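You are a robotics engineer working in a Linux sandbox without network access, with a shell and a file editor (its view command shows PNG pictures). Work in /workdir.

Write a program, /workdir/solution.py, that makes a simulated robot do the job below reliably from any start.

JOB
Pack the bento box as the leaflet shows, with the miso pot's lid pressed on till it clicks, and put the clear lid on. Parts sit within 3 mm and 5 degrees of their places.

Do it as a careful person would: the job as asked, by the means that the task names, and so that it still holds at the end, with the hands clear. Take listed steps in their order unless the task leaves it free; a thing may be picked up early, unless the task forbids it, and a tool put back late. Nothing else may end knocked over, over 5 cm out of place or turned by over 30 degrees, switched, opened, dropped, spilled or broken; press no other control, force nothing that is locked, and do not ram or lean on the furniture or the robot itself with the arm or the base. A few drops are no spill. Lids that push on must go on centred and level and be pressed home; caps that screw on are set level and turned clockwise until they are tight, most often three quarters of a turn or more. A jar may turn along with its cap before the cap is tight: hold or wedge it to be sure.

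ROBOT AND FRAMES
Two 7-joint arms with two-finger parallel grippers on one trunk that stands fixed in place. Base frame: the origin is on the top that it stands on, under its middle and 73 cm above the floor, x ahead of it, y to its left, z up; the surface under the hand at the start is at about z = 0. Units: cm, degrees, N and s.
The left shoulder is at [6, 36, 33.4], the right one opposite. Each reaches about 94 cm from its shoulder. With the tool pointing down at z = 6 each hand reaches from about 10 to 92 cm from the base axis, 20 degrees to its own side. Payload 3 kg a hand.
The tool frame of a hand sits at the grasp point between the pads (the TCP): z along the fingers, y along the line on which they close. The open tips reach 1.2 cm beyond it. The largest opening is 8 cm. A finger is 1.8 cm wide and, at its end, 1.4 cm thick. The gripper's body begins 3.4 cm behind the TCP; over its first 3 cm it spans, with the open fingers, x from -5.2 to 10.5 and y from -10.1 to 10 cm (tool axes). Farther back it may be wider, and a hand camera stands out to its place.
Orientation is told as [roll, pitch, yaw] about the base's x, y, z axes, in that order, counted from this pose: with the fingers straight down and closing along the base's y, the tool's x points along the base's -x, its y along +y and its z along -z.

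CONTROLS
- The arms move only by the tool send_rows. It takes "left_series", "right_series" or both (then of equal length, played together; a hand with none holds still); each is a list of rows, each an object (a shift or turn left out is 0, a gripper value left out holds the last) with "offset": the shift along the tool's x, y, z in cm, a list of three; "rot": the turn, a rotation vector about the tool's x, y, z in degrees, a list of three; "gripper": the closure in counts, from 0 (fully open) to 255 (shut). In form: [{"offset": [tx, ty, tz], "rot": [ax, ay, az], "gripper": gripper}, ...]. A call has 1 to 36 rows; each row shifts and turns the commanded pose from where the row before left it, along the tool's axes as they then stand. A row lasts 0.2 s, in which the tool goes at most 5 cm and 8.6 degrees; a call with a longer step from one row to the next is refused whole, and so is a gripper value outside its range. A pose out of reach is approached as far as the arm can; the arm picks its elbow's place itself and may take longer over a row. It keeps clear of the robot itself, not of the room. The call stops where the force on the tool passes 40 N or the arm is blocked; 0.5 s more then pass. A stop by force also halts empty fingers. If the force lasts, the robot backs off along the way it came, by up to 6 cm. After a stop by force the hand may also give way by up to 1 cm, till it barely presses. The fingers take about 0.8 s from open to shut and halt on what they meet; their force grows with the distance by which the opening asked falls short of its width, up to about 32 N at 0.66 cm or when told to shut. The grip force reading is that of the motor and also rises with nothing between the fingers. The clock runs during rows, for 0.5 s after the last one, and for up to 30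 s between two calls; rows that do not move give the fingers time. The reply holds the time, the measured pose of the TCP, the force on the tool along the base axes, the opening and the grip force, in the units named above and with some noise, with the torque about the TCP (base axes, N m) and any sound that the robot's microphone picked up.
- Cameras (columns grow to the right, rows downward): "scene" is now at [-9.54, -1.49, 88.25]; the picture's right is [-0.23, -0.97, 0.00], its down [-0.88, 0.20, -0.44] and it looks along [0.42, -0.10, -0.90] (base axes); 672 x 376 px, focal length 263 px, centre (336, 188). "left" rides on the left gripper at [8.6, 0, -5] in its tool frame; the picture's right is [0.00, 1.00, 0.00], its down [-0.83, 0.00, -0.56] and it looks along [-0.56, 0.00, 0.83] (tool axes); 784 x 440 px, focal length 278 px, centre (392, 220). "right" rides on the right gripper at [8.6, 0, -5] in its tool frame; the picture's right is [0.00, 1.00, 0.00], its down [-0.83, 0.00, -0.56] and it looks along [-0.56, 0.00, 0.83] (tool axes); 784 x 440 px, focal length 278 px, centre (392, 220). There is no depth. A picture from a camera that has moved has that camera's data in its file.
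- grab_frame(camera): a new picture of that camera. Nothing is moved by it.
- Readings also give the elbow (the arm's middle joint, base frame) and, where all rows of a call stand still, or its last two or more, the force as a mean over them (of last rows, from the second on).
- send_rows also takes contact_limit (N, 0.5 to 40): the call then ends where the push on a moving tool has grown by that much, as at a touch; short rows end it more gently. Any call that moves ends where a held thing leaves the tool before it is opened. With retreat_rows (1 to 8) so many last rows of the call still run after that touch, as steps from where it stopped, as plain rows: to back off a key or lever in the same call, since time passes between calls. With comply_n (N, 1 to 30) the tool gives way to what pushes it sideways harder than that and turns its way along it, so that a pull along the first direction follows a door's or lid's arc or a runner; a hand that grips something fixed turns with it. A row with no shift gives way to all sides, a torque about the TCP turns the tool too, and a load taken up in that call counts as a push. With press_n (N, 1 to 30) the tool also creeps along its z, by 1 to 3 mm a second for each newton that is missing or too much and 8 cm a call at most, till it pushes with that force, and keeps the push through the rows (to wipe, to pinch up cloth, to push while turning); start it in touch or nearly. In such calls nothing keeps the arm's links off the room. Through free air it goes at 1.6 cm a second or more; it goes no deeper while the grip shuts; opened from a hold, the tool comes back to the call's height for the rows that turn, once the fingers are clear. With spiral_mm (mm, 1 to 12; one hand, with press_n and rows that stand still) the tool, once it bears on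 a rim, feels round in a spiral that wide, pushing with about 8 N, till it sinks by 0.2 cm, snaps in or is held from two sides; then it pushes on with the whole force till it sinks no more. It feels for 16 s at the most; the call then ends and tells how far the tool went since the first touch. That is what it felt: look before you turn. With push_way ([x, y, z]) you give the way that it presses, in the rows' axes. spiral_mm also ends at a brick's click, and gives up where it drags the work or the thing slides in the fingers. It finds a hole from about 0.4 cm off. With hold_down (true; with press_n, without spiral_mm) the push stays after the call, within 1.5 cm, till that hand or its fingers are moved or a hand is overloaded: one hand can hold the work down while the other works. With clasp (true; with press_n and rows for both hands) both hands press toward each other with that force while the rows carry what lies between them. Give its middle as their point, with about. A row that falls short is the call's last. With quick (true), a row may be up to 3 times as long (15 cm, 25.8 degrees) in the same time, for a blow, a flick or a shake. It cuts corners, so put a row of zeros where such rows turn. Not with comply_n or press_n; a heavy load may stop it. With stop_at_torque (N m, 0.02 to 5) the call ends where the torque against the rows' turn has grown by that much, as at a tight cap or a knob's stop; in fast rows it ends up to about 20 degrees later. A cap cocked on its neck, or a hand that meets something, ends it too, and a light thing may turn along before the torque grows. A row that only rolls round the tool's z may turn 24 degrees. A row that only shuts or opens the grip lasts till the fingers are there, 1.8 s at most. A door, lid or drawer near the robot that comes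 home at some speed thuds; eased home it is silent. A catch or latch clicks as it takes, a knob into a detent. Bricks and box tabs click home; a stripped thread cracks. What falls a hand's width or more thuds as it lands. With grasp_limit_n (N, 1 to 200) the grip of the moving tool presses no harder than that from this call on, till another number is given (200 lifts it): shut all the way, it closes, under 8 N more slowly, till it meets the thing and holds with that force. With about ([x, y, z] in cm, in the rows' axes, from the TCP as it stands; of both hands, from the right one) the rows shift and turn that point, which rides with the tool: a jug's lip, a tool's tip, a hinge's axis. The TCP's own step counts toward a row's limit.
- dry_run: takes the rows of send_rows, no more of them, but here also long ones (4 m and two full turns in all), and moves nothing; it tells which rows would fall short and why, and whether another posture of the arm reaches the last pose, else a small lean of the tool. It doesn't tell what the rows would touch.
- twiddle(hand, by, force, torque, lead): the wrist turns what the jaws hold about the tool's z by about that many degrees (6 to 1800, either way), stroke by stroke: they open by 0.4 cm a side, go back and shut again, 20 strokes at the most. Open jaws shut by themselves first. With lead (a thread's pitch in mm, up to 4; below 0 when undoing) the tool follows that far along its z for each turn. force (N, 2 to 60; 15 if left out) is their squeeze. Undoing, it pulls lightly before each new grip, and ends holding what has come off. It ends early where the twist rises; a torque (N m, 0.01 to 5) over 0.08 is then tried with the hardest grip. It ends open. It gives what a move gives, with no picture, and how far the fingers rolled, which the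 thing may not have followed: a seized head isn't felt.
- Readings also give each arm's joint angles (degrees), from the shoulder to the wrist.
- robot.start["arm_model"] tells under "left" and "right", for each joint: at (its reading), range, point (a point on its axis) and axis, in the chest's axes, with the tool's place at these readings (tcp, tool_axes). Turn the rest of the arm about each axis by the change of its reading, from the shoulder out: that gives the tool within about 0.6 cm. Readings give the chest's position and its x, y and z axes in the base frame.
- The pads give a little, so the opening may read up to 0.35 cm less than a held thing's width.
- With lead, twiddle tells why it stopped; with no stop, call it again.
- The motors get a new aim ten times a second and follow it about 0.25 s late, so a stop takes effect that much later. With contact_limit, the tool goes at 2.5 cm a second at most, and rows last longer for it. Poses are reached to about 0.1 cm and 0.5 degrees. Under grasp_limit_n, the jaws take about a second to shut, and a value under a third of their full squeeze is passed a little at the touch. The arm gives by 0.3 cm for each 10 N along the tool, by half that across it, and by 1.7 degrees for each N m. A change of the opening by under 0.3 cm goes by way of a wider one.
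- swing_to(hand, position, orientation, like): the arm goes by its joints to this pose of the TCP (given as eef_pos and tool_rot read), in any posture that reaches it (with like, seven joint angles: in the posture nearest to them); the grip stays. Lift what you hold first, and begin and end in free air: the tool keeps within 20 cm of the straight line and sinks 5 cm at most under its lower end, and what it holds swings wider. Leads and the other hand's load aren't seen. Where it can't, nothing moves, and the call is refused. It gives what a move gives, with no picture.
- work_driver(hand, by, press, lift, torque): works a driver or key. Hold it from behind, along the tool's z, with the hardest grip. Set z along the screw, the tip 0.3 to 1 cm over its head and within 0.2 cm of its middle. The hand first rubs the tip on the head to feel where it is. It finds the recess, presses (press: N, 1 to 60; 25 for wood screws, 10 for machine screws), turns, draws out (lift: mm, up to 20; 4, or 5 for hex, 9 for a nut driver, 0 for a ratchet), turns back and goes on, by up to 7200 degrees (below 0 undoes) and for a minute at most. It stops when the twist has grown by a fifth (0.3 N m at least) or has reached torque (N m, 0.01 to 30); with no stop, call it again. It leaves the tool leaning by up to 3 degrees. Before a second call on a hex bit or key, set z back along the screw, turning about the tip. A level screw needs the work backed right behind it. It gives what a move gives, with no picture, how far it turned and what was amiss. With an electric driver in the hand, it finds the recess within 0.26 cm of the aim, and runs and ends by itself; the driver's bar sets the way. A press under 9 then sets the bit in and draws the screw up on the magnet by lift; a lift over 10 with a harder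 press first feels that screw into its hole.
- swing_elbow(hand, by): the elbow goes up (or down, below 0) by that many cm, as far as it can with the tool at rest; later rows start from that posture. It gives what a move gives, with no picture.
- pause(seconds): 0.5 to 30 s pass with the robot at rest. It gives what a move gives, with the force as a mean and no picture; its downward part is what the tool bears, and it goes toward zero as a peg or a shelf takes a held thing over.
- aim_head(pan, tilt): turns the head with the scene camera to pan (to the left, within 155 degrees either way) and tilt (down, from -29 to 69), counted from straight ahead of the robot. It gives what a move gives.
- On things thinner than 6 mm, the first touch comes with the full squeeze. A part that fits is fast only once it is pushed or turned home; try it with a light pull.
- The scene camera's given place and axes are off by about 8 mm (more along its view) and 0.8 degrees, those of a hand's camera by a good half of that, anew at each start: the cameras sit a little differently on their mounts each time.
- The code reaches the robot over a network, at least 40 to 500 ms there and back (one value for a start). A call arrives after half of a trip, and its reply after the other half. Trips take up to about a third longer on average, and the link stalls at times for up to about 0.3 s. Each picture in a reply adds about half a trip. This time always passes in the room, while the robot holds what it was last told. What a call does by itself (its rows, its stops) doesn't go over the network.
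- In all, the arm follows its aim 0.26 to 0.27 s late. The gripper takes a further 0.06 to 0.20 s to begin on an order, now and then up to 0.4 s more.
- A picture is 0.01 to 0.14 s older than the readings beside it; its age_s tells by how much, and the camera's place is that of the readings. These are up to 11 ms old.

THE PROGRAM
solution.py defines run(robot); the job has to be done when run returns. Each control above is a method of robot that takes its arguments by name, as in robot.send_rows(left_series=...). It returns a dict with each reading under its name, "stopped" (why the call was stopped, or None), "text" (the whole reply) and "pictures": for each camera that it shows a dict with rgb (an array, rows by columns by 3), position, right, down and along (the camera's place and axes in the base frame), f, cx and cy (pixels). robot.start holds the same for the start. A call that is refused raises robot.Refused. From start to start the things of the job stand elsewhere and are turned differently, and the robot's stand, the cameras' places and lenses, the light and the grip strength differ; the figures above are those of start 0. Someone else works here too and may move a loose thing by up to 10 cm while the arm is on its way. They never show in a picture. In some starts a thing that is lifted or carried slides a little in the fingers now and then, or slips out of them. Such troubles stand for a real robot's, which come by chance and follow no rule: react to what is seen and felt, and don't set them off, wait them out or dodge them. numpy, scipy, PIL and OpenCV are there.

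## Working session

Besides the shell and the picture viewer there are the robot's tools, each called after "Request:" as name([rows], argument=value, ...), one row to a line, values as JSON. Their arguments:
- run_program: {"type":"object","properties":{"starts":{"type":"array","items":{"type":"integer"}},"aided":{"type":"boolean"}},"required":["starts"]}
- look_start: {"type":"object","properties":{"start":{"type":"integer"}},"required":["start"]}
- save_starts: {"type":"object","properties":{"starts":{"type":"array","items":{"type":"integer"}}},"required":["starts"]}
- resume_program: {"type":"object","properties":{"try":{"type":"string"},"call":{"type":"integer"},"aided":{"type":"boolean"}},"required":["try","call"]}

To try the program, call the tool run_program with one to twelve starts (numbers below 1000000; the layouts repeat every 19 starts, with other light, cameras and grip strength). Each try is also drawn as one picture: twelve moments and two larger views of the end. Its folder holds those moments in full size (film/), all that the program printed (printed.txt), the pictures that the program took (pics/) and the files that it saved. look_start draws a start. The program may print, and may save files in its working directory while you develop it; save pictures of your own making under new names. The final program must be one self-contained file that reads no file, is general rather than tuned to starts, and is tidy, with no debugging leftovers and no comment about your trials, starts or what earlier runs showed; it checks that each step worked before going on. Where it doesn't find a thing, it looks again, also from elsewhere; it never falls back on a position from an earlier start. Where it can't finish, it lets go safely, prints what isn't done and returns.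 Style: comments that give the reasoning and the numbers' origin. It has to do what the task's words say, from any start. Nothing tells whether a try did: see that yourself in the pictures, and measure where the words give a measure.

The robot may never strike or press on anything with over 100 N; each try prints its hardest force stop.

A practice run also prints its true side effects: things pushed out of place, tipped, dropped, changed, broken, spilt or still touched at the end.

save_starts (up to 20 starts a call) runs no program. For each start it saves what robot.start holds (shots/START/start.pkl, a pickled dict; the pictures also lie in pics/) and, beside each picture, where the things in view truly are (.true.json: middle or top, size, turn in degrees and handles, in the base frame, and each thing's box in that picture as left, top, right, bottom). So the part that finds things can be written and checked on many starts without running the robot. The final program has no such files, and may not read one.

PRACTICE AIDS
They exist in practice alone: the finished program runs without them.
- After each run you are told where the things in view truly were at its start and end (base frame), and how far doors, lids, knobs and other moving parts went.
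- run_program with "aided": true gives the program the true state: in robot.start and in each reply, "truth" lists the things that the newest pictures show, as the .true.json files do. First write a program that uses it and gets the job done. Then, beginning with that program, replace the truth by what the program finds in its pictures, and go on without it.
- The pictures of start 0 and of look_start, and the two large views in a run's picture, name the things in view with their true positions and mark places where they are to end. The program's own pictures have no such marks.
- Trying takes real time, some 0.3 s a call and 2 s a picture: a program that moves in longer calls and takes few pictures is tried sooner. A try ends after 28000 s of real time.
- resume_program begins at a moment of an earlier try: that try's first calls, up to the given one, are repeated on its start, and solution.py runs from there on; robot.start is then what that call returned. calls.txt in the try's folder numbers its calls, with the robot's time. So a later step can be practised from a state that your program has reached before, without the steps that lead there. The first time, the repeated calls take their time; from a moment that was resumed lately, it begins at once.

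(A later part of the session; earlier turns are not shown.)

```bash
cd /workdir; sed -n 480,940p src/30_job.py
```

```text
        for paint, z in (('board', BOARD), ('table', 0.0)):
            bare = cv2.blur(view.from_above(view.paint(paint) * view.clear, xs, ys, z), (3, 3)) > 0.5
            room = cv2.distanceTransform(np.pad(bare, 1).astype(np.uint8), cv2.DIST_L2, 5)[1:-1, 1:-1] * 0.25
            spots += [np.array([xs[i], ys[j], z, self.box[3]])
                      for i, j in np.argwhere(room[::6, ::6] > 3.6) * 6]
        return sorted(spots, key=lambda spot: apart(spot, thing.pose) + 30 * sum(
            max(0, 3 - arm.ease(np.r_[spot[:2], TRAVEL + 1, 90 * arm.sign, 0, 0])) for arm in self.arms.values()))


# ------------------------------------------------------------------ the job

class Packer(Table):

    def __init__(self, robot):
        super().__init__(robot)
        self.origin = None     # the grip by which the load was taken up
        self.capped = False    # whether the pot's lid has clicked
        self.corrections = 0   # how often a packed thing has been touched again
        self.shaken = False    # whether what is packed has to be looked over
        self.misses = []       # the tool's poses in grips that have failed

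    def grips(self, arm, thing, pitches, deepest):
        """Ways for this arm to grip a thing from above, clear of all else."""
        part, pose = thing.part, thing.pose
        obstacles = self.obstacles(thing)
        if part is CLEAR_LID:
            turns = {turn: (6.0, 1.2)[turn % 180 == 0] for turn in (0, 90, 180, 270)}
        elif part.period == 180:
            turns = {turn: part.size[turn % 180 == 0] for turn in (0, 90, 180, 270)}
        else:
            turns = {turn: part.size[1] for turn in range(0, 360, 15)}
        # In the box there may be room only for a shallower or narrower grip, or one a little aside.
        tight = covers(BOX, self.box, pose)
        bites = np.arange(deepest, 0.24, -0.15)[:9 if tight else 1]
        spares = (2.0,) if part is CLEAR_LID else (1.4, 0.8, 0.45)
        shifts = (0, 0.1, -0.1, 0.2, -0.2) if tight else (0,)

        def fitting(bite, pitch, offset, turn):
            width, height = turns[turn], part.size[2] - bite + TIP * np.cos(np.radians(pitch))
            tool = np.r_[compose(pose, np.array([offset, 0, height, turn])), pitch, 0]
            tool[:2] += heading(tool[3]) * 0.8 * np.sin(np.radians(pitch))
            tool[3] = arm.yaw_for(tool, tool[3])
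            if width < 7 and min(arm.ease(tool), arm.ease(raised(tool, TRAVEL + 1)), arm.base_gap(tool) - 9.5) >= 0:
                for spare, shift in product(spares, shifts):
                    shifted = tool + np.r_[shift * heading(tool[3] + 90), 0, 0, 0, 0]
                    if clearance(shifted, width + spare, obstacles, width) > 0.11:
                        return Grip(arm, shifted, width, width + spare, 30 * abs(offset))
            return None
        # Near the leaflet, the hand may have room only towards one end of a divider.
        for way in product(pitches, (0, -3, 3, -6, 6) if part in DIVIDERS else (0,), turns):
            if fitting(bites[-1], *way):
                yield next(filter(None, (fitting(bite, *way) for bite in bites)))

    def puts(self, grip, thing, goal):
        """Poses of the tool that set the thing at `goal`, the fingers closing across the box."""
        part, held = thing.part, relative(grip.tool[:4], thing.pose)
        if part.period == 0:
            yaws = [goal[3] + held[3], goal[3] + held[3] + 180]
        elif part is CLEAR_LID or part in DIVIDERS or abs(wrap(held[3], 180)) < 1:
            yaws = [goal[3], goal[3] + 180][:360 // part.period]
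        else:
            yaws = []
        if part is OMELETTE and yaws:
            yaws = [thing.pose[3] + wrap(goal[3] - thing.pose[3], 180)]
        for yaw in yaws:
            tool = tool_to_put(np.append(goal[:3], yaw), held, grip.tool)
            tool[3] = grip.arm.yaw_for(tool, tool[3])
            yield tool

    def any_grips(self, arm, thing):
        """Ways for this arm to grip a thing however it lies.

        The hand can lean by -33 to 50 degrees, and roll by 23, before its body is as low as its tips.
        """
        part, obstacles, ground = thing.part, self.obstacles(thing), surface(thing.part, thing.pose)[:, 2].min()
        angles, widths, points = zip(*holds(part))
        turns = (attitude(thing.pose) * Rotation.from_euler('ZXY', angles, degrees=True)).as_euler('ZYX', degrees=True)
        # How far the tips go past the point that they meet, and how much wider they are opened.
        sizes = list(product([depth for depth in (1.3, 0.9, 0.6, 0.35, 0.15) if depth < part.size[2] / 2 + 0.2],
                             (1.6, 1.0, 0.6)))
        for turn, width, point in zip(turns, widths, points):
            tool = np.r_[placed(thing.pose, point), turn]
            tool[3] = arm.yaw_for(tool, tool[3])
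            if not (-34 < tool[4] < 51 and abs(tool[5]) < 23) or min(arm.ease(tool), arm.base_gap(tool) - 9.5) < 0:
                continue
            for depth, spare in sizes:
                deep, opening = np.r_[placed(tool, [0, 0, TIP - depth]), tool[3:]], width + spare
                if lowest_tip(deep, opening) > ground - 0.1 and all(
                        clearance(drawn_back(deep, by), opening, obstacles, width) > 0.11 for by in (0, 1.5, 3)):
                    flaw = 30 * (1.3 - depth) + 2 * abs(tool[5]) + 4 * abs(point[0])
                    yield Grip(arm, deep, width, opening, flaw + RANDOM.uniform(0, 10))
                    break

    def resting_puts(self, grip, thing, spots):
        """(grip, put) for setting a thing down at each spot, square to the box and as upright as may be.

        Let go within 35 degrees of upright, it drops onto its foot; from upside down it takes two goes.
        """
        part, arm, obstacles = thing.part, grip.arm, self.obstacles(thing)
        held = relative(grip.tool, thing.pose)
        leaning = righting_lean(held)
        for spot, turn in product(spots, range(0, 360, 180 if part.large else 45)):
            askew = abs(wrap(turn, part.period)) if part.period else 0
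            for share in (1, 0.9, 0.8, 0.5):
                put = leaning * share
                put[3] = arm.yaw_for(spot, spot[3] + turn - compose(put, held)[3])
                end = compose(put, held)
                lowest = min(surface(part, end)[:, 2].min(), lowest_tip(put, grip.opening))
                put[:3] = spot[:3] - np.append(middle_of(part, end)[:2], lowest)
                if clearance(put, grip.opening, obstacles) > 0.3:
                    flaw = 6 * max(tilt(end) - 12, 0) + 1.5 * askew + apart(spot, spots[0])
                    yield grip._replace(flaw=grip.flaw + flaw), put
                    break

    def effort(self, grip, put):
        """How awkward a grip and its put are; infinite if out of reach, or if the grip has failed twice."""
        arm, tool = grip.arm, grip.tool
        ease = min(arm.ease(pose) for pose in (tool, put, raised(put, max(put[2], TRAVEL + 1))))
        misses = sum(apart(miss, tool) < 1.2 and abs(wrap(miss[3] - tool[3], 180)) < 20 for miss in self.misses)
        if ease < 0 or misses > 1:
            return np.inf
        return (grip.flaw + 150 * misses + 60 * (arm.side == 'left') + 2 * abs(tool[4]) - 30 * (grip.opening - grip.width)
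                + 60 * max(0, 2 - ease) + 30 * max(0, 11.5 - arm.base_gap(tool))
                + 0.2 * abs(put[3] - tool[3]) + 0.2 * abs(put[3] - 90 * arm.sign))

    def choose(self, options):
        """The easiest of the (grip, put) options that the robot confirms to be in reach."""
        ranked = sorted(((self.effort(*option), k) for k, option in enumerate(options)))
        for cost, k in ranked[:20]:
            grip, put = options[k]
            if cost < np.inf:
                arm = grip.arm
                self.use(arm)
                if arm.can_follow(*arm.route(arm.aim, grip.tool), *arm.route(grip.tool, put)):
                    return grip, put
                note('   no', arm.side, grip.tool, put, arm.base_gap(grip.tool))  # DEV
        return None

    def direct_ways(self, thing, goal):
        """Each (grip, put) that takes an upright thing straight to `goal`."""
        part = thing.part
        pitches = (0, 15, 25, 33, 40) if part is CLEAR_LID else (0,)
        # The fingers don't fit into a cup, and a fall of over 2 mm rolls the lumpy meatball
        # over. So it is held as high as will do: 1.2 mm higher, it would work its way out.
        bite = 1.24 if part is MEATBALL and not thing.fallen else part.bite
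        return ((grip, put) for arm in self.arms.values() for grip in self.grips(arm, thing, pitches, bite)
                for put in self.puts(grip, thing, goal))

    def fetching_ways(self, thing):
        """Each grip's best (grip, put) to a free spot from which there is a roomy way into the box."""
        part, grips = thing.part, []
        goal = compose(self.box, np.array(dict(LEAFLET)[part]))

        def promise(grip):
            held = relative(grip.tool, thing.pose)
            return self.effort(grip, grip.tool) + 6 * max(tilt(compose(righting_lean(held), held)) - 12, 0)

        def roomy(spot):
            return any(grip.opening > grip.width + 1.3 and self.effort(grip, put) < np.inf
                       for grip, put in self.direct_ways(Thing(part, spot), goal))
        for arm in self.arms.values():
            grips += sorted(self.any_grips(arm, thing) if thing.tumbled else
                            self.grips(arm, thing, (0, -10, -18, -25, -31, 15, 30, 40), part.bite), key=promise)[:14]
        if part is CLEAR_LID:
            spots = [] if thing.home is None else [thing.home]
        else:
            spots = list(islice(filter(roomy, self.free_spots(thing)[::4]), 8)) if grips else []
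        return [way for grip in grips
                for way in sorted(self.resting_puts(grip, thing, spots), key=lambda way: self.effort(*way))[:1]]

    def hover(self, tool, grip):
        if self.arm.travel(raised(tool, max(tool[2] + HOVER, 7.2)), opening=grip.opening):
            return True
        self.arm.lift_elbow(0)
        return False

    def sight(self, thing, grip):
        """Brings the hand over a thing. Gives the grip's pose, or None if the thing has moved."""
        part, planned = thing.part, thing.pose.copy()

        def tool():
            return tool_to_put(thing.pose, relative(grip.tool[:4], planned), grip.tool)

        def unmoved(within):
            return (thing in self.things and not thing.tumbled
                    and apart(thing.pose, planned) < within and abs(thing.pose[3] - planned[3]) < 10)
        # A long thing, or one in the box, shows well only from above; the close
        # look then just has to tell that nothing has moved since.
        large, boxed = part.large, covers(BOX, self.box, planned)
        seen = True
        if part in DIVIDERS:
            seen = self.see_divider(thing)
        elif large:
            seen = self.see(self.look_from(*planned[:2], 24, wrap(planned[3] + 90, 180)), thing)
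        elif boxed:
            seen = self.inspect(thing)
        if seen and unmoved(1.0):
            if not self.hover(tool(), grip):
                return None
            view = self.look()
            if not boxed and (large or not self.see(view, thing)):
                # A look too slanting to measure by may still show the outline where it was.
                pose, agreement = fit(view, part, thing.pose, reach=0.3)
                note('   hover', relative(thing.pose, pose), agreement)  # DEV
                aside = abs(relative(thing.pose, pose)[1]) if large else apart(thing.pose, pose)
                seen = agreement > 0.25 and aside < 0.35
        if not seen:
            # It may be just where it was, and only hidden from close by.
            self.find(thing)
            seen = not large and unmoved(0.4) and self.hover(tool(), grip)
        return tool() if seen and unmoved(1.0) else None

    def close_on(self, thing, grip, tool, above):
        """Comes down from `above` and shuts the fingers. Tells whether they hold the thing."""
        arm, part = self.arm, thing.part
        if abs(arm.opening - grip.opening) > 0.12:
            arm.open_to(grip.opening)
        # A tumbled thing is known less well, and the tips may meet the ground first.
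        slack = 0.35 * thing.tumbled
        if (arm.feel_to(above) and arm.trim(above, 0.05 if covers(BOX, self.box, tool) else 0.12)
                and any(arm.feel_to(tool) or arm.at[2] < tool[2] + 0.2 + slack for _ in range(2))):
            arm.trim(tool, 0.15, 0.05 if part is MEATBALL else 0.12)
            arm.shut(part.force)
            note('   shut', arm.at - tool, arm.opening)  # DEV
            # The pads give, so the opening reads up to 0.35 less than the width.
            arm.holding = max(grip.width - 0.5 - slack, 0.15) < arm.opening < grip.width + 0.25 + slack
        self.origin = grip._replace(tool=arm.at.copy())
        if not arm.holding:
            note('   MISSED', arm.at - tool, arm.opening, DEV.mark(self, 'missed'))  # DEV
            self.misses.append(tool)
            arm.open_to(grip.opening)
            arm.rise()
            self.find(thing)
        return arm.holding

    def take(self, thing, grip):
        """Grips a thing. Gives its pose in the tool's frame, or None if it has to be planned anew."""
        arm, part = self.arm, thing.part
        if thing.tumbled:
            above = drawn_back(grip.tool, 3.0)
            taken = self.hover(above - [0, 0, 2, 0, 0, 0], grip) and self.close_on(thing, grip, grip.tool, above)
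            return relative(arm.at, thing.pose) if taken else None
        tool = self.sight(thing, grip)
        if tool is None:
            return None
        # In the box the fingers first have to pass between wall and divider.
        above = RIM + TIP + 0.2 if covers(BOX, self.box, tool) else thing.pose[2] + part.size[2] + TIP + 0.5
        if not self.close_on(thing, grip, tool, raised(tool, above)):
            return None
        # The fingers have centred and squared it; along them it is where it was seen.
        held = relative(arm.at[:4], thing.pose)
        held[1] = 0
        if part.period == 180:
            held[3] -= wrap(held[3], 90)
        if part is CLEAR_LID:
            self.draw_out(thing)
            self.origin.tool[:2] = arm.at[:2]
        thing.pose = compose(self.origin.tool[:4], held)
        thing.home = thing.pose.copy()
        return held

    def draw_out(self, thing):
        """An arm's base bulges to 10 cm from its axis, and would catch the edge of what lies under it."""
        arm, edge = self.arm, wall_points(thing.part, thing.pose)[:, :2]
        away = min((point - shoulder[:2] for point in edge for shoulder in SHOULDERS.values()), key=np.linalg.norm)
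        if np.linalg.norm(away) < 10.7:
            shift = heading(bearing(away)) * 10.7 - away
            arm.move(raised(arm.aim, arm.aim[2] + 0.3), arm.aim + np.r_[shift, 0.3, 0, 0, 0], step=0.4)

    def hangs_level(self, held):
        """Whether the clear lid is seen to hang level. Sets its height and turn in `held` to those seen."""
        tool = self.arm.at[:4]
        pose, agreement = fit(self.look(), CLEAR_LID, compose(tool, held), (0, 1, 2, 3), 0.5, strict=False)
        note('   hangs', relative(tool, pose) - held, agreement, DEV.slide(self.arm, CLEAR_LID, held))  # DEV
        if agreement > 0.3:
            held[2:] = relative(tool, pose)[2:]
        return agreement > 0.3

    def lift(self, height):
        """Raises the load gently and straight up, so that it doesn't swing in the light grip."""
        arm = self.arm
        return arm.move(raised(arm.aim, height), step=0.5) and arm.holding

    def carry(self, part, held, place, put):
        """Carries the load over its place in the box, wherever that is by then.

        Gives the tool's pose that sets it down, or None if it did not get there.
        """
        arm = self.arm
        height = RIM + (4.0 if part is CLEAR_LID else 1.3) - held[2]
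        if not self.lift(height) or part is CLEAR_LID and not self.hangs_level(held):
            return None
        for fresh in (False, True):
            tool = tool_to_put(compose(self.box, place), held, put)
            if not (arm.travel(raised(tool, height), height, step=1.5) and arm.holding):
                return None
            if part is CLEAR_LID:
                # The box can't be measured through it.
                return tool_to_put(compose(self.box, place), held, put) if self.hangs_level(held) else None
            if fresh or self.box_still(self.look()):
                note('   carried', arm.opening, None if fresh else DEV.slide(arm, part, held))  # DEV
                return tool
            self.locate_box()

    def bring(self, thing, place):
        """One attempt to bring a thing to its place in the box. Tells whether it was put there."""
        part, goal = thing.part, compose(self.box, place)
        if thing.tumbled and part in DIVIDERS:
            held, put = self.rescue(thing, goal)
        else:
            choice = None if thing.tumbled else self.choose(list(self.direct_ways(thing, goal)))
            if not choice:
                note('BRING', part.name, thing.pose, self.arm.side, 'fetch')  # DEV
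                self.set_aside(thing)
                return False
            grip, put = choice
            note('BRING', part.name, thing.pose, grip.arm.side, grip.tool, '%.2f' % grip.opening, 'put', put)  # DEV
            held = self.take(thing, grip)
        if held is None:
            return False
        arm = self.arm
        # The plan has settled which way round the thing goes in.
        turn = put[3] + held[3] - goal[3]
        place = place + [0, 0, 0, turn - (wrap(turn, part.period) if part.period else 0)]
        # It stays level if the hand keeps the pitch at which it really gripped.
        put[4] = arm.at[4]
        # A divider that doesn't go in may have slid along the fingers.
        for slide in (0, 0.4, -0.4, 0) if part in DIVIDERS else (0,) if part is CLEAR_LID else (0, 0):
            tool = self.carry(part, held + [slide, 0, 0, 0], place, put)
            if tool is not None and self.put_in(part, tool):
                thing.pose = compose(self.box, place)
                return True
            if tool is None or not arm.holding:
                break
            note('   BLOCKED', arm.at - tool, DEV.mark(self, 'blocked'))  # DEV
            arm.move(raised(arm.aim, tool[2] - place[2] + RIM + 1.5), step=2.0)
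            if part is not CLEAR_LID:
                self.locate_box()
        self.recover(thing)
        return False

    def recover(self, thing):
        """After a carry that failed: puts the load back if it is still held, and finds out where it is."""
        arm, self.shaken = self.arm, True
        if arm.holding:
            self.put_back()
        else:
            note('   LOST', arm.at, arm.opening, DEV.mark(self, 'lost'))  # DEV
            self.misses += [self.origin.tool] * thing.tumbled
            thing.pose, thing.fallen = np.r_[arm.at[:2], 0, 0], True
            arm.rise()
        if thing.fallen:
            self.find(thing)
        else:
            self.locate_box()

    def set_aside(self, *things):
        """One attempt to bring to a free spot one of these things, which have strayed or which no upright hand gets."""
        if not any(self.fetch(thing) for thing in things):
            self.make_room(things[RANDOM.integers(len(things))])

    def fetch(self, thing):
        """Takes a thing to where it can be gripped as usual. Tells whether there was a way to try."""
        choice = self.choose(self.fetching_ways(thing))
        if not choice:
            return False
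        (grip, put), arm, height = choice, self.arm, 13 if thing.part.large else TRAVEL + 1
        end = compose(put, relative(grip.tool, thing.pose))
        note('RIGHTING', thing.part.name, arm.side, grip.tool, '%.2f' % grip.opening, 'put', put, 'end tilt %.0f' % tilt(end))  # DEV
        self.shaken |= covers(BOX, self.box, thing.middle)
        if self.take(thing, grip) is not None:
            thing.place = None
            if not (self.lift(max(height, arm.aim[2] + 3)) and arm.travel(raised(put, height), step=1.5)
                    and self.set_down(put, 0)):
                self.recover(thing)
            elif thing.tumbled:
                thing.pose = end
                self.find(thing)
            else:
                thing.pose = end[:4]
        return True

    def stacks(self):
        """What has been set in or on its seat, and those seats."""
        return {top: seat for top, (seat, _) in SEATS.items() if self.packed(top) or top is POT_LID and self.capped}

    def neighbours(self, thing):
        """The single small things that may be in the fingers' way to this one, the nearest first."""
        stacked = [part for stack in self.stacks().items() for part in stack]
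        compartment = relative(self.box, thing.pose)[:2]
        gaps = {other: cdist(surface(other.part, other.pose), surface(thing.part, thing.pose)).min()
                for other in self.things if not (other is thing or other.part.large or other.part in stacked)
                and min(relative(self.box, other.pose)[:2] * compartment) > 0}
        return sorted((other for other in gaps if gaps[other] < 2.5), key=gaps.get)

    def drags(self, thing):
        """Each (grip, put) in which the shut tips press on a thing's top and slide it to where it has more room."""
        body, middle, obstacles = surface(thing.part, thing.pose), thing.middle, self.obstacles(thing)
        top = body[np.hypot(*(body - middle)[:, :2].T) < 2.6, 2].max(initial=middle[2] + min(thing.part.size) / 2)
        beside = obstacles[obstacles[:, 2] > body[:, 2].min() + 0.3, :2]

        def crowding(shift):
            nearness = np.exp(-cdist(body[:, :2] + shift, beside).min(1, initial=9)).mean()
            return np.log(nearness + 0.01) + 0.05 * apart(middle[:2] + shift, MEETING)
        for shift in 2.2 * heading(np.arange(0, 360, 20)).T:
            gain = crowding(0) - crowding(shift)
            for arm, turn, lead in product(self.arms.values(), range(0, 360, 45), (0, 0.25)) if gain > 0.05 else ():
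                tool = np.r_[middle[:2] + lead * shift, top + TIP, arm.yaw_for(middle, self.box[3] + turn), 0, 0]
                put = tool + np.r_[shift, 0, 0, 0, 0]
                if min(clearance(pose, 0, obstacles) for pose in (tool, put)) > 0.11:
                    yield Grip(arm, tool, 0, 0, 200 * (lead - gain)), put

    def drag(self, thing):
        """Slides a thing to where it has more room. Tells whether there was a way to try."""
        choice = self.choose(list(self.drags(thing)))
        if not choice:
            return False
        (arm, tool, *_), put = choice
        note('   DRAG', thing.part.name, thing.middle, tool, put[:2] - tool[:2])  # DEV
        if not (arm.travel(raised(tool, max(TRAVEL, tool[2] + 2)), opening=0)
                and self.stroke(tool, put[:4] - tool[:4], 1.0)):
            self.misses.append(tool)
        self.find(thing)
        return True

    def line_up(self, thing):
        """Nudges a thing to its compartment's middle line, where the fingers fit. Tells whether it was off it."""
        x, y, _, turn = relative(self.box, thing.pose)[:4]
        place = np.array([x, np.copysign(4.5, y), FLOOR, 0 if thing.part.period == 180 else turn])
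        shift, turn = self.offset(thing, place)
        off = (covers(BOX, self.box, thing.pose) and thing.part not in BALLS and self.within_nudge(thing, place)
               and (shift > 0.2 or turn > 4))
        if off:
            self.nudge(thing, place)
            self.inspect(thing)
        return off

    def make_room(self, thing):
        """No hand gets at this thing: it is slid aside, or a neighbour is taken or slid away."""
        self.shaken |= covers(BOX, self.box, thing.middle)
        means = [(self.line_up, thing), *product((self.fetch, self.line_up, self.drag), self.neighbours(thing))]
        # What does not help must not be all that is ever tried.
        means.insert(RANDOM.choice([0, len(means)]), (self.drag, thing))
        for how, what in means:
            if how(what):
                break
        if what is not thing:
            self.find(thing)

    def rescue(self, thing, goal):
        """Gets a fallen divider into the usual grip. Gives its pose in the tool's frame and the put, or two Nones.

        One that lies flat can only be gripped across its width, so the other hand takes it over.
        """
        part, options = thing.part, []
        for arm in self.arms.values():
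            for grip in self.any_grips(arm, thing):
                held = relative(grip.tool, thing.pose)
                if tilt(held) < 45:
                    options += [(grip, put) for put in self.slot_puts(arm, held[:4], goal)]
                else:
```

```bash
cd /workdir; sed -n 940,1374p src/30_job.py
```

```text
                else:
                    options += [(grip, self.meeting(arm, part, held))]
        choice = self.choose(options)
        if not choice:
            self.make_room(thing)
            return None, None
        grip, put = choice
        note('BRING', part.name, thing.pose, grip.arm.side, grip.tool, '%.2f' % grip.opening, 'put', put, 'rescue')  # DEV
        standing = tilt(relative(grip.tool, thing.pose)) < 45
        if not standing:
            # The other hand will need its camera set.
            self.use(self.other)
            self.use(grip.arm)
        held, arm = self.take(thing, grip), self.arm
        if held is None:
            return None, None
        # The fingers have centred and squared it.
        held[3:] -= wrap(held[3:], 90)
        held[1] -= middle_of(part, held)[1]
        if self.lift(max(14, arm.aim[2] + 5)):
            if standing and arm.move(arm.aim * [1, 1, 1, 1, 0, 0]) and arm.holding:
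                return held[:4], put
            held = None if standing else self.hand_over(part, held, put)
            if held is not None:
                return held, max(self.slot_puts(self.arm, held, goal), key=self.arm.ease)
        self.recover(thing)
        return None, None

    @staticmethod
    def slot_puts(arm, held, goal):
        for turn in (0, 180):
            put = tool_to_put(goal + [0, 0, 0, turn], held, np.zeros(6))
            put[3] = arm.yaw_for(put, put[3])
            yield put

    @staticmethod
    def meeting(arm, part, held):
        """The tool's pose that holds a divider out with its top edge towards the other arm; each hand rolls half way."""
        roll = arm.sign * tilt(held) / 2
        tool = max((np.r_[0, 0, 0, 0, 0, roll], np.r_[0, 0, 0, 180 * arm.sign, 0, -roll]),
                   key=lambda tool: arm.sign * frame(compose(tool, held))[1, 2])
        tool[:3] = MEETING - middle_of(part, compose(tool, held))
        return tool

    def hand_over(self, part, held, meeting):
        """Passes a divider to the other hand. Gives its pose in that hand's frame, or None."""
        giver, taker = self.arm, self.other
        # It is turned only there, where its ends are clear of the leaflet.
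        for pose in np.linspace(np.r_[meeting[:3], giver.aim[3:]], meeting, 3):
            if not giver.move(pose, step=1.5):
                return None
            giver.lift_elbow()
        if not (giver.trim(meeting) and giver.holding):
            return None
        divider, behind = compose(giver.at, held), part.size[2] - part.bite + TIP
        tool = min((compose(divider, np.array([0, 0, behind, turn])) for turn in (0, 180)), key=lambda tool: abs(tool[3]))
        if (taker.move(drawn_back(tool, 12), drawn_back(tool, 3), opening=2.4) and taker.trim(drawn_back(tool, 3))
                and taker.feel_to(tool) and taker.trim(tool)):
            taker.shut(part.force)
            taker.holding = 0.15 < taker.opening < 0.65
        note('   HAND OVER', taker.at - tool, taker.opening, taker.force, giver.at - meeting)  # DEV
        held = relative(taker.at, divider)
        leaver = giver if taker.holding else taker
        leaver.open_to(leaver.opening + 1.6)
        leaver.move(drawn_back(leaver.aim, 8), step=1.5)
        leaver.park()
        if leaver is taker:
            return None
        self.arm = taker
        self.origin = Grip(taker, np.r_[self.origin.tool[:2], behind, taker.yaw_for(self.origin.tool, self.origin.tool[3]), 0, 0], 0, 0)
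        if not (taker.move(taker.aim * [1, 1, 1, 1, 0, 0]) and taker.holding):
            return None
        return np.array([held[0], 0, held[2], held[3] - wrap(held[3], 180)])

    def put_in(self, part, tool):
        """Lowers the load into its place and lets go. Keeps hold of it if it is blocked."""
        if part in DIVIDERS:
            return self.slot_in(part, tool)
        if part is POT_LID and not self.capped:
            return self.cap(tool)
        if part is CLEAR_LID:
            return self.cover(tool)
        if part in BALLS:
            # The tips have to stay clear of the cup's rim, or they would drag it as they open.
            return self.set_down(tool, max(CUP_RIM + TIP + 0.07 - tool[2], 0), level=0.05)
        return self.set_down(tool, part.drop)

    def release(self, by=None):
        """Opens no wider than there is room for in the box, and lifts the hand clear."""
        arm = self.arm
        arm.open_to(arm.opening + (by or (0.44 if arm.opening > 4 else 0.8)))
        arm.rise()

    def set_down(self, tool, drop, level=0.12):
        arm = self.arm
        low, near = raised(tool, tool[2] + drop), raised(tool, tool[2] + drop + 0.4)
        if arm.feel_to(near) and arm.trim(near, 0.1) and arm.feel_to(low, step=0.25):
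            arm.trim(low, 0.06, level)
        note('   down', arm.at - tool)  # DEV
        # A thing that has slid down in the fingers lands early; what
        # else it could come down on is at least 2 cm higher.
        if not arm.holding or arm.at[2] > near[2] + 0.4:
            return False
        self.release()
        return True

    def put_back(self):
        """Sets the load down where it was taken from."""
        arm, tool = self.arm, self.origin.tool
        note('   PUT BACK')  # DEV
        arm.travel(raised(tool, TRAVEL + 1), step=3.0)
        arm.feel_to(raised(tool, tool[2] + 3))
        arm.trim(raised(tool, tool[2] + 3))
        arm.feel_to(tool)
        self.release()

    def press(self, spot, top, force):
        """Presses on a top with the shut finger tips. Gives how much too high they found it."""
        arm = self.arm
        # A leaning hand touches with the lower edge of its tips, which are 1.8 wide.
        tip = tool_axes(*arm.aim[3:]) @ [-0.9 * np.clip(arm.aim[4] / 10, -1, 1), 0, TIP]
        tool = np.r_[np.append(spot[:2], top) - tip, arm.aim[3:]]
        arm.move(raised(tool, arm.aim[2]), opening=0)
        arm.shut(200)
        arm.feel_to(raised(tool, tool[2] - 0.6), 3, 0.3)
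        arm.feel_to(raised(tool, tool[2] - 1.6), force, 0.2)
        excess = arm.at[2] - tool[2]
        note('   pressed', excess)  # DEV
        arm.rise()
        return excess

    def slot_in(self, part, tool):
        """A divider has only 1 mm of play at each end, so it goes in one end first.

        That end is dipped below the rim and slid against the wall, which nudges the light
        box along; the other end then has all the play. The gap between the ribs is felt for.
        """
        arm = self.arm
        along, across = (np.append(heading(tool[3] + turn), 0) for turn in (0, 90))
        corner = np.append(self.box[:2], FLOOR) + part.size[0] / 2 * along

        def pose(slide, height, tilt=0.0, aside=0.0):
            tilted = swung(tool, corner, tilt * across)
            tilted[:3] += slide * along + aside * across + [0, 0, height - FLOOR]
            return tilted

        def reach(goal):
            # A push of over 3 N on an end would turn the divider in the fingers.
            free = arm.feel_to(goal, 2.2, 0.3) or arm.feel_to(goal, 2.2, 0.3)
            note('   slot', free, (arm.at - goal)[:3] @ np.array([along, across, [0, 0, 1]]).T, '%.2f' % (arm.at - goal)[3])  # DEV
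            return arm.holding and abs(arm.at[2] - goal[2]) < 0.25
        above, dipped = pose(-0.27, RIM + 0.9, 4), RIM - 0.4
        if not (reach(above) and arm.trim(above, 0.05) and reach(pose(-0.27, dipped, 4))
                and reach(pose(0.22, dipped, 4)) and reach(pose(0.22, dipped))):
            return False
        # The short one is held right above the long one, which the finger tips must not reach.
        lowest = FLOOR if part is LONG_DIVIDER else FLOOR + part.bite + 0.15
        for aside in (0, 0.1, -0.1, 0.2, -0.2):
            note('   aside', aside)  # DEV
            if aside:
                reach(pose(0.14, dipped + 0.1, 0, aside))
                arm.trim(pose(0.14, dipped + 0.1, 0, aside), 0.05)
            if reach(pose(0.14, lowest + 0.7, 0, aside)):
                arm.feel_to(pose(0.14, lowest, 0, aside), 2.2, 0.3)
                self.release()
                middle = arm.at[:3] + along * ((corner - arm.at[:3]) @ along - part.size[0] / 2)
                if self.press(middle, FLOOR + part.size[2], 6) > 0.3:
                    raise Trouble(f'the {part.name} has jammed')
                return True
        return False

    def cap(self, tool):
        """Presses the pot's lid on, and keeps hold of it till it has clicked.

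        It drops over the neck within 1 mm, and under 12 N mostly draws the light pot in from 3 mm.
        """
        arm, pot = self.arm, self.seat(POT_LID)
        clicks, height = arm.clicks, arm.aim[2]
        for radius, turn in ((0, 0), *product((0.15, 0.3), (0, 180, 90, 270))):
            # The pot shows just below the lid; a try that failed may have moved it.
            seen, agreement = fit(self.look(load=1.5), POT, pot.pose, (0, 1))
            note('   pot', seen - pot.pose, agreement, DEV.error(POT, seen))  # DEV
            if agreement > 0.6:
                tool[:2] += seen[:2] - pot.pose[:2]
                pot.pose = seen
            above = tool + np.r_[radius * heading(tool[3] + turn), 1.3, 0, 0, 0]
            if not (arm.feel_to(above) and arm.trim(above, 0.05) and arm.holding):
                return False
            arm.feel_to(raised(above, tool[2] - 0.3), 2, 0.15)
            note('   lid touch', radius, turn, arm.at - tool, arm.clicks)  # DEV
            arm.feel_to(raised(above, tool[2] - 1.0), 12 + 20 * radius, 0.15)
            if arm.clicks > clicks:
                self.capped = True
                self.release()
                return True
            arm.move(raised(arm.aim, height), step=1.0)
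        return False

    def cover(self, tool):
        """The clear lid has about 1 mm of play each way, so it goes on one corner first.

        That corner is hooked over the box's from outside and drawn in, which squares the
        light box in it; the other two sides then have all the play as they come down.
        """
        arm = self.arm
        along, across = (np.append(heading(self.box[3] + turn), 0) for turn in (0, 90))
        corner = placed(self.box, [-12.3, 9.3, COVERED])

        def pose(out, height, end=0.0, side=0.0):
            """`end` and `side` are tilts; 2.5 and 3.2 degrees lift the far skirts by 1 cm."""
            tilted = swung(tool, corner, -end * across - side * along)
            tilted[:3] += out * (across - along) + [0, 0, height - COVERED]
            return tilted
        above = pose(0.45, RIM + 0.6, 2.5, 3.2)
        if not (arm.feel_to(above) and arm.trim(above, 0.08)):
            return False
        # It keeps drawing as it levels out, or the joints' slip of 1 mm would use up the play.
        for stage in ((0.45, RIM - 0.5, 2.5, 3.2), (-0.3, RIM - 0.5, 2.5, 3.2), (-0.42, RIM - 0.5, 2.5),
                      (-0.54, RIM - 0.5), (-0.58, COVERED + 0.2), (-0.5, COVERED - 0.1)):
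            free = arm.feel_to(pose(*stage), 5, 0.15)
            note('   cover', stage, free, arm.at - pose(*stage), arm.force)  # DEV
            if not arm.holding or arm.at[2] > pose(*stage)[2] + 0.3:
                return False
        home = arm.at.copy()
        self.release(2.0)
        # With one side still on the rim, the handle would stand 0.5 higher.
        excess = self.press(self.box[:2] + home[:2] - tool[:2], COVERED + CLEAR_LID.size[2], 12)
        if excess > 0.25:
            arm.move(raised(home, arm.aim[2]), opening=self.origin.opening)
            arm.feel_to(raised(home, home[2] + excess))
            arm.shut(CLEAR_LID.force)
            arm.holding = arm.opening > 0.5
        return abs(excess) <= 0.25

    def reach_over(self, spot, level, opening, turn):
        """Brings the fingers over a spot in the box; they close across it, turned by `turn`.

        Gives the pose that has their tips at `level`, or None if they did not get there.
        """
        def pose(arm):
            yaw = arm.yaw_for(spot, self.box[3] + 90 + 90 * arm.sign) + turn
            return np.r_[spot[:2], level + TIP, yaw, 0, 0]
        self.use(min(self.arms.values(),
                     key=lambda arm: (arm.ease(raised(pose(arm), TRAVEL)) < 0, arm is not self.arm)))
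        self.corrections += 1
        tool = pose(self.arm)
        return tool if self.arm.travel(raised(tool, TRAVEL), opening=opening) else None

    def stroke(self, tool, shift, doubt):
        """Presses on a top that the tips meet within `doubt` of this pose, and drags it by `shift`.

        Tells whether they found it.
        """
        arm, near = self.arm, raised(tool, tool[2] + doubt)
        touched = (arm.feel_to(near) and arm.trim(near, 0.08)
                   and not arm.feel_to(raised(tool, tool[2] - doubt), 2, 0.15))
        if touched:
            arm.drag(np.r_[shift, 0, 0], 3)
        note('' if touched else '   NO NUDGE', arm.at - tool)  # DEV
        arm.rise()
        return touched

    def nudge(self, thing, place):
        """Sets right a thing that is a little off by sliding it.

        There is hardly room to grip it again, and the pads hold better than the lacquer does.
        """
        part, goal = thing.part, compose(self.box, place)
        turn = wrap(goal[3] - thing.pose[3], part.period) if part.period else 0.0
        note('   NUDGE', part.name, relative(self.box, goal)[:2] - relative(self.box, thing.pose)[:2], '%.1f' % turn)  # DEV
        # A cup is pressed on both sides of its rim.
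        tool = self.reach_over(thing.pose, place[2] + part.size[2], 3.9 if part in CUPS else 0, -turn / 2)
        if tool is not None and self.stroke(tool, np.r_[goal[:2] - thing.pose[:2], 0, turn], 0.45):
            thing.pose = np.r_[goal[:3], thing.pose[3] + turn]

    def shift_ball(self, thing, goal, turn):
        """A ball only rocks when its top is dragged, so it is pinched just above its cup's rim.

        That is above its middle, where more than 3 N would squeeze it out of the fingers.
        """
        note('   PINCH', thing.part.name, relative(self.box, goal)[:2] - relative(self.box, thing.pose)[:2], turn)  # DEV
        tool, arm = self.reach_over(thing.pose, CUP_RIM + 0.07, 3.9, turn), self.arm
        if tool is not None and arm.feel_to(near := raised(tool, tool[2] + 0.45)) and arm.trim(near, 0.08):
            arm.feel_to(tool, 2, 0.15)
            arm.trim(tool, 0.12, 0.05)
            arm.shut(2.5)
            # The fingers have centred it; along them it is where it was seen.
            along = heading(arm.at[3])
            first = arm.opening  # DEV
            end = np.r_[goal[:2] - along * ((thing.pose[:2] - arm.at[:2]) @ along), arm.at[2:]]
            # It is lifted, or it would take its cup along.
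            aim, height = arm.aim + end - arm.at, arm.aim[2] + 0.35
            arm.move(raised(arm.aim, height), raised(aim, height), raised(aim, height), aim, step=0.15, contact_limit=2)
            arm.trim(end, 0.1)
            note('   pinched', first, arm.opening, arm.at - end)  # DEV
            arm.open_to(3.9)
            thing.pose = np.append(goal[:2], thing.pose[2:])
        arm.rise()

    def offset(self, thing, place):
        """How far (cm, degrees) a thing is known to be from a place in the box."""
        offset, period = relative(self.box, thing.pose) - place, thing.part.period
        return np.hypot(*offset[:2]), abs(wrap(offset[3], period)) if period else 0.0

    def within_nudge(self, thing, place):
        part = thing.part
        if thing.tumbled or part in (*DIVIDERS, CLEAR_LID, POT) or part is POT_LID and not self.capped:
            return False
        shift, turn = self.offset(thing, place)
        return shift < 1.5 and abs(thing.pose[2] - place[2]) < 0.3 and (turn < 30 or part is SUSHI)

    def settle(self, thing, place, demand=0.6):
        """Nudges a thing till it is seen within the share `demand` of 3 mm and 5 degrees of its place."""
        part = thing.part
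        # Ribs hold the dividers and the rim holds the clear lid; touch has shown them to be home.
        if part in DIVIDERS or part is CLEAR_LID:
            self.locate_box() if part in DIVIDERS else self.look_down_on(self.box, 28, CAMERA_DOWN)  # DEV
            note('RESULT', part.name, 'true', DEV.result(part, thing.pose, place, self.box))  # DEV
            return True
        # The pictures are good to 0.5 mm and a nudge to 1 mm; the demand eases with each try.
        for attempt, share in enumerate(np.linspace(max(demand, 0.72 * (part in BALLS)), 0.9, 8)):
            if not self.inspect(thing):
                self.find(thing)
                return False
            shift, turn = self.offset(thing, place)
            note('RESULT', part.name, (relative(self.box, thing.pose) - place)[:2], '%.2f %.1f' % (shift, turn), 'true', DEV.result(part, thing.pose, place, self.box))  # DEV
            if not (self.within_nudge(thing, place) or part is POT):
                return False
            if part in BALLS:
                if self.settle_ball(thing, place, 0.3 * share, attempt):
                    return True
            elif part is POT:
                # The fingers keep off the open pot: it is set right by its lid.
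                return shift < 0.7
            elif max(shift / 0.3, turn / 5) < share:
                return True
            else:
                self.nudge(thing, place)
        return False

    def settle_ball(self, ball, place, limit, attempt):
        """Tells whether a ball and its cup are within `limit` of their place and of each other.

        If not, the ball is set into the cup's middle, or the cup is nudged with the ball in it.
        """
        cup = self.seat(ball.part)
        between = relative(self.box, ball.pose) - relative(self.box, cup.pose)
        note('RESULT', cup.part.name, (relative(self.box, cup.pose) - place)[:2], 'd', between[:2], 'true', DEV.result(cup.part, cup.pose, cup.place, self.box))  # DEV
        # The meatball may keep rolling onto another of its lumps; the two then share what is left.
        if apart(ball.pose, cup.pose) > (limit if attempt < 4 else 1.6 * limit):
            self.shift_ball(ball, cup.pose, (0, 25, -25)[attempt % 3])
        elif max(self.offset(each, place)[0] for each in (ball, cup)) > limit:
            self.nudge(cup, cup.place - between * [0.5, 0.5, 0, 0])
            ball.pose = compose(self.box, place + between * [0.5, 0.5, 0, 0])
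        else:
            return True
        return False

    def review(self):
        """Looks the packed food over, till none of it has had to be touched or one has to be packed again."""
        # A filled cup is looked at with its ball, the capped pot by its lid.
        food = [thing for thing in self.things
                if thing.place is not None and thing.part not in (*DIVIDERS, *self.stacks().values())]
        for demand in (0.68, 0.76, 0.84, 0.9):
            note('REVIEW')  # DEV
            before = self.corrections
            for thing in food:
                if not self.settle(thing, thing.place, demand):
                    thing.place = None
                    return
            if self.corrections == before:
                break
        self.locate_box()
        self.shaken = False

    def pending(self):
        """The leaflet's steps that are not done, as (part, place)."""
        done = [(thing.part, tuple(thing.place)) for thing in self.things if thing.place is not None]
        return [(part, np.array(place, float)) for part, place in LEAFLET if (part, place) not in done]

    def advance(self):
        """Has a go at the first step not done; after a mishap, clears the box of strays and looks it over."""
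        self.arm.lift_elbow()
        part, place = self.pending()[0]
        loose = [thing for thing in self.things if thing.place is None]
        thing = min((thing for thing in loose if thing.part is part),
                    key=lambda thing: apart(thing.pose, compose(self.box, place)))
        nearly = self.within_nudge(thing, place)
        if self.shaken:
            strays = [each for each in loose if (each.tumbled or covers(BOX, self.box, each.pose))
                      and not (each is thing and nearly or each.part in DIVIDERS or each.part is POT_LID and self.capped)]
            if strays:
                self.set_aside(*sorted(strays, key=lambda stray: -stray.middle[2]))
            else:
                self.review()
            return
        aim = place
        if part in BALLS or part is POT_LID and not self.capped:
            # It goes to where its seat really is.
            aim = np.r_[relative(self.box, self.seat(part).pose)[:2], place[2:]]
        if (nearly or self.bring(thing, aim)) and self.settle(thing, place):
            thing.place = place
            # All is looked over before the clear lid goes on.
            self.shaken = len(self.pending()) == 1
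        else:
            self.shaken |= covers(BOX, self.box, thing.middle)

    def pack(self):
        self.use(self.arms['right'])
        self.find_box()
        self.calibrate()
        self.find_leaflet()
        self.survey()
        for left in reversed(range(len(LEAFLET))):
            for _ in range(30):
                self.advance()
                if len(self.pending()) == left:
                    break
            else:
                raise Trouble(f'the {self.pending()[0][0].name} could not be packed')

    def withdraw(self):
        if self.arm.holding:
            self.put_back()
        self.arm.park()


def run(robot):
    robot = DEV.wrap(robot)  # DEV
    packer = Packer(robot)
    try:
        packer.pack()
    except (Trouble, robot.Refused) as trouble:
        print(f'Stopped: {trouble}. Not done: {", ".join(part.name for part, _ in packer.pending())}.')
    packer.withdraw()
```

```bash
cd /workdir; ./build.sh; cat src/25_dev.py; cat tools/sum.sh; cat tools/rec.sh; cat /tmp/exp_rec.py; cp -r src /tmp/src_before_044
```

```text
import pickle,sys,traceback
np.set_printoptions(suppress=True,precision=2,linewidth=250)
TRACE=open('trace.txt','w',buffering=1)
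NOTES=open('notes.txt','w',buffering=1)
def note(*a): print(*[('%.2f'%x if isinstance(x,float) else x) for x in a if x is not None],file=NOTES)
class Dev:
    def __init__(s): s.log=[];s.T=None;s.tag=None;s.calls=0;s.clock=0
    def wrap(s,robot):
        class R:
            Refused=robot.Refused;start=robot.start
            def __getattr__(_,n):
                def call(**k):
                    s.calls+=1;r=getattr(robot,n)(**k);s.clock=r.get('clock',s.clock)
                    try:
                        fr=[x.name for x in traceback.extract_stack()[-8:-1] if x.name not in('_send','move','<listcomp>','<genexpr>')][-3:];me=sys._getframe(1).f_locals.get('self');me=me if isinstance(me,Arm) else me.arm;sd=me.side
                        if n=='dry_run': print(s.calls,n,sd,'/'.join(fr),r['text'][:600].replace('\n',' | '),file=TRACE)
                        elif n!='grab_frame':
                            at=np.r_[r[sd+'_eef_pos'],r[sd+'_tool_rot'][::-1]];e=at-me.aim;e[3]=wrap(e[3])
                            print(s.calls,'t%.0f'%s.clock,n[:5],sd[0],'/'.join(fr),'n%d'%len(k.get(sd+'_series',[])),'at',at.round(1),'e',e,'o%.2f'%r[sd+'_opening'],'F',np.round(r[sd+'_wrist_force'],1),'J',np.round(r[sd+'_joint angles']).astype(int),s.extra(r,300),file=TRACE)
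                    except Exception as x: print(s.calls,n,'trace failed',repr(x),file=TRACE)
                    if n=='grab_frame':
                        s.T=r.get('truth');f=sys._getframe(1);P=f.f_locals['self'];a=P.arm
                        names=[x.name for x in traceback.extract_stack()[-6:-1] if x.name not in('look','look_from','look_down_on','<listcomp>','mark')]
                        s.log.append(dict(tag=s.tag or names[-1],side=a.side,truth=s.T or [],at=a.at,opening=a.opening,holding=a.holding,mount=P.mounts.get(a.side),box=P.box,call=s.calls,colour=P.colours.get(a.side),things=[(t.part.name,t.pose.copy()) for t in P.things]));s.tag=None
                        pickle.dump(s.log,open('log.pkl','wb'));note('   [pic %d call %d t %.0f %s]'%(len(s.log)-1,s.calls,s.clock,s.log[-1]['tag']))
                    elif 'heard' in r.get('text','') or (r.get('stopped') and 'as much as was asked' not in r.get('text','')): note('   <%d>'%s.calls,s.extra(r))
                    return r
                return call
        return R()
    def extra(s,a,n=110):
        t=a['text'] if isinstance(a,dict) else a.text
        return ' | '.join(l[:n].replace('; the commanded pose is now the measured one','') for l in t.split('\n') if not l.startswith(('left','right','chest','head','clock','truth','stops so far')))
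    def true(s,part,near):
        c=[t for t in s.T or [] if t['name']==part.name]
        if not c: return None,None
        t=min(c,key=lambda t:apart(t['centre'],near));return np.array([*t['centre'][:2],t['foot_top_z'][0],t['yaw']],float),t
    def error(s,part,pose):
        p,t=s.true(part,pose)
        if p is None: return None
        e=pose-p;e[3]=wrap(e[3],part.period) if part.period else 0
        return 'err %s'%e+(' tilt %d'%t['tilt'] if t['tilt']>1 else '')
    def slide(s,arm,part,held):
        p,t=s.true(part,arm.at)
        if p is None: return None
        e=relative(arm.at[:4],p)-held;e[3]=wrap(e[3],part.period) if part.period else 0
        return 'slide %s tilt %d'%(e,t['tilt'])
    def result(s,part,pose,place,box):
        p,t=s.true(part,pose);b,_=s.true(BOX,pose)
        if p is None or b is None: return None
        b[3]=-90+wrap(b[3]+90,180);b[3]=np.clip(box[3],b[3]-.5,b[3]+.5);e=relative(b,p)-place;e[3]=wrap(e[3],part.period) if part.period else 0
        return '%s tilt %d top %.1f'%(e,t['tilt'],t['foot_top_z'][1])
    def lying(s,part,near):
        c=[t for t in s.T or [] if t['name']==part.name]
        if not c: return None
        t=min(c,key=lambda t:apart(t['centre'],near));return 'true %s yaw %d tilt %d'%(t['centre'],t['yaw'],t['tilt'])
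    def mark(s,P,tag): s.tag=tag;P.look()
DEV=Dev()


#!/bin/bash
# one-screen summary of a batch: events and worst true errors at the review
for d in /workdir/runs/$1_start*; do echo "== $(basename $d) $(cat $d/printed.txt 2>/dev/null | head -3)"
python3 - $d <<'P'
import sys,re,numpy as np
N=open(sys.argv[1]+'/notes.txt').read().split('\n');part='';ev=[];rev=False;res=[]
for n in N:
    if n.startswith('BRING'): part=n[6:].split(' [')[0];side=re.search(r'(left|right)',n)[1][0];ev.append((part,side,[]))
    if n.startswith('REVIEW'): rev=True;res=[];ev.append(('REVIEW','',[]))
    for k in ('HAND OVER','DRAG','LOST','MISSED','BLOCKED','PUT BACK','NO NUDGE','NUDGE','PINCH','FIND','lid touch','aside 0.','aside -','   no ','passed its limit','RIGHTING'):
        if k in n and ev: ev[-1][2].append(k.strip());break
    m=re.match(r'RESULT (.+?) (\[.*)?true \[(.*?)\] tilt (\d+)',n)
    if m and rev: v=[float(x) for x in m[3].split()];res.append((m[1],round(float(np.hypot(*v[:2])),2),abs(v[3]),int(m[4])))
print('  ','; '.join('%s(%s) %s'%(p,s,','.join(e)) for p,s,e in ev if e and e!=['lid touch']))
if res: print('   worst',sorted(res,key=lambda r:-r[1])[:3],'turn',max(r[2] for r in res),'tilt',max(r[3] for r in res))
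P
done
#!/bin/bash
# the story of each mishap in a run
grep -E "BRING|RIGHTING|FIND|LOST|LIES|examine|DRAG|search|MISSED|PUT BACK|BLOCKED|   found|HAND OVER|INJECT|REVIEW|NO NUDGE" /workdir/runs/$1/notes.txt | awk '/^BRING/{ if (n>0) printf "%s", buf; buf=$0 "\n"; n=($0 ~ /fetch|rescue/); next} {buf=buf $0 "\n"; if ($0 !~ /REVIEW/) n++} END{ if (n>0) printf "%s", buf}' | sed -E 's/ +/ /g' | cut -c1-${2:-190}


ODDS = dict(small=0.25, divider=0.3, lid=0.3)
LEANING = 0.5
class Dropper(Packer):
    def carry(self, part, held, place, put):
        arm, rng = self.arm, self.rng
        odds = ODDS['divider' if part in DIVIDERS else 'lid' if part is CLEAR_LID else 'small']
        key = (part, tuple(np.round(place[:2] / 2)))
        first = key not in self.done
        self.done.add(key)
        if not first or rng.random() > odds: return super().carry(part, held, place, put)
        height = RIM + (4.0 if part is CLEAR_LID else 1.3) - held[2]
        self.lift(height)
        tool = tool_to_put(compose(self.box, place), held, put)
        rows = arm._rows(arm.route(arm.aim, raised(tool, height), height), 1.5, 6.5)
        k = int(len(rows) * rng.uniform(0.05, 1)) + 1
        poses = [p.copy() for _, p in rows[:k + 3]]
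        if not part.large and rng.random() < LEANING:
            lean = np.array([0, 0, 0, 0, rng.uniform(-30, 45), rng.uniform(-18, 18)])
            for i, p in enumerate(poses):
                p += lean * min(1, (i + 1) / k)
                p[2] += 1.5 * min(1, (i + 1) / k)
                p[:] = arm.eased(p)
        if k > 1: arm.move(*poses[:k - 1], step=1.6)
        arm.holding = False
        note('   INJECT', part.name, arm.at)
        arm.move(*(poses[k - 1:] or [arm.aim]), step=1.6, opening=min(arm.opening + 1.0, 8))
        return None


def run(robot):
    seed = int(abs(sum(robot.start['right_wrist_force']) * 1000 + robot.start['left_eef_pos'][0] * 100 + robot.start['right_eef_pos'][1]*100))
    robot = DEV.wrap(robot)
    packer = Dropper(robot); packer.rng = np.random.default_rng(seed); packer.done = set()
    try:
        packer.pack()
    except (Trouble, robot.Refused) as trouble:
        print('Stopped:', trouble)
    except Exception:
        print(traceback.format_exc()[-900:])
    packer.withdraw()
```

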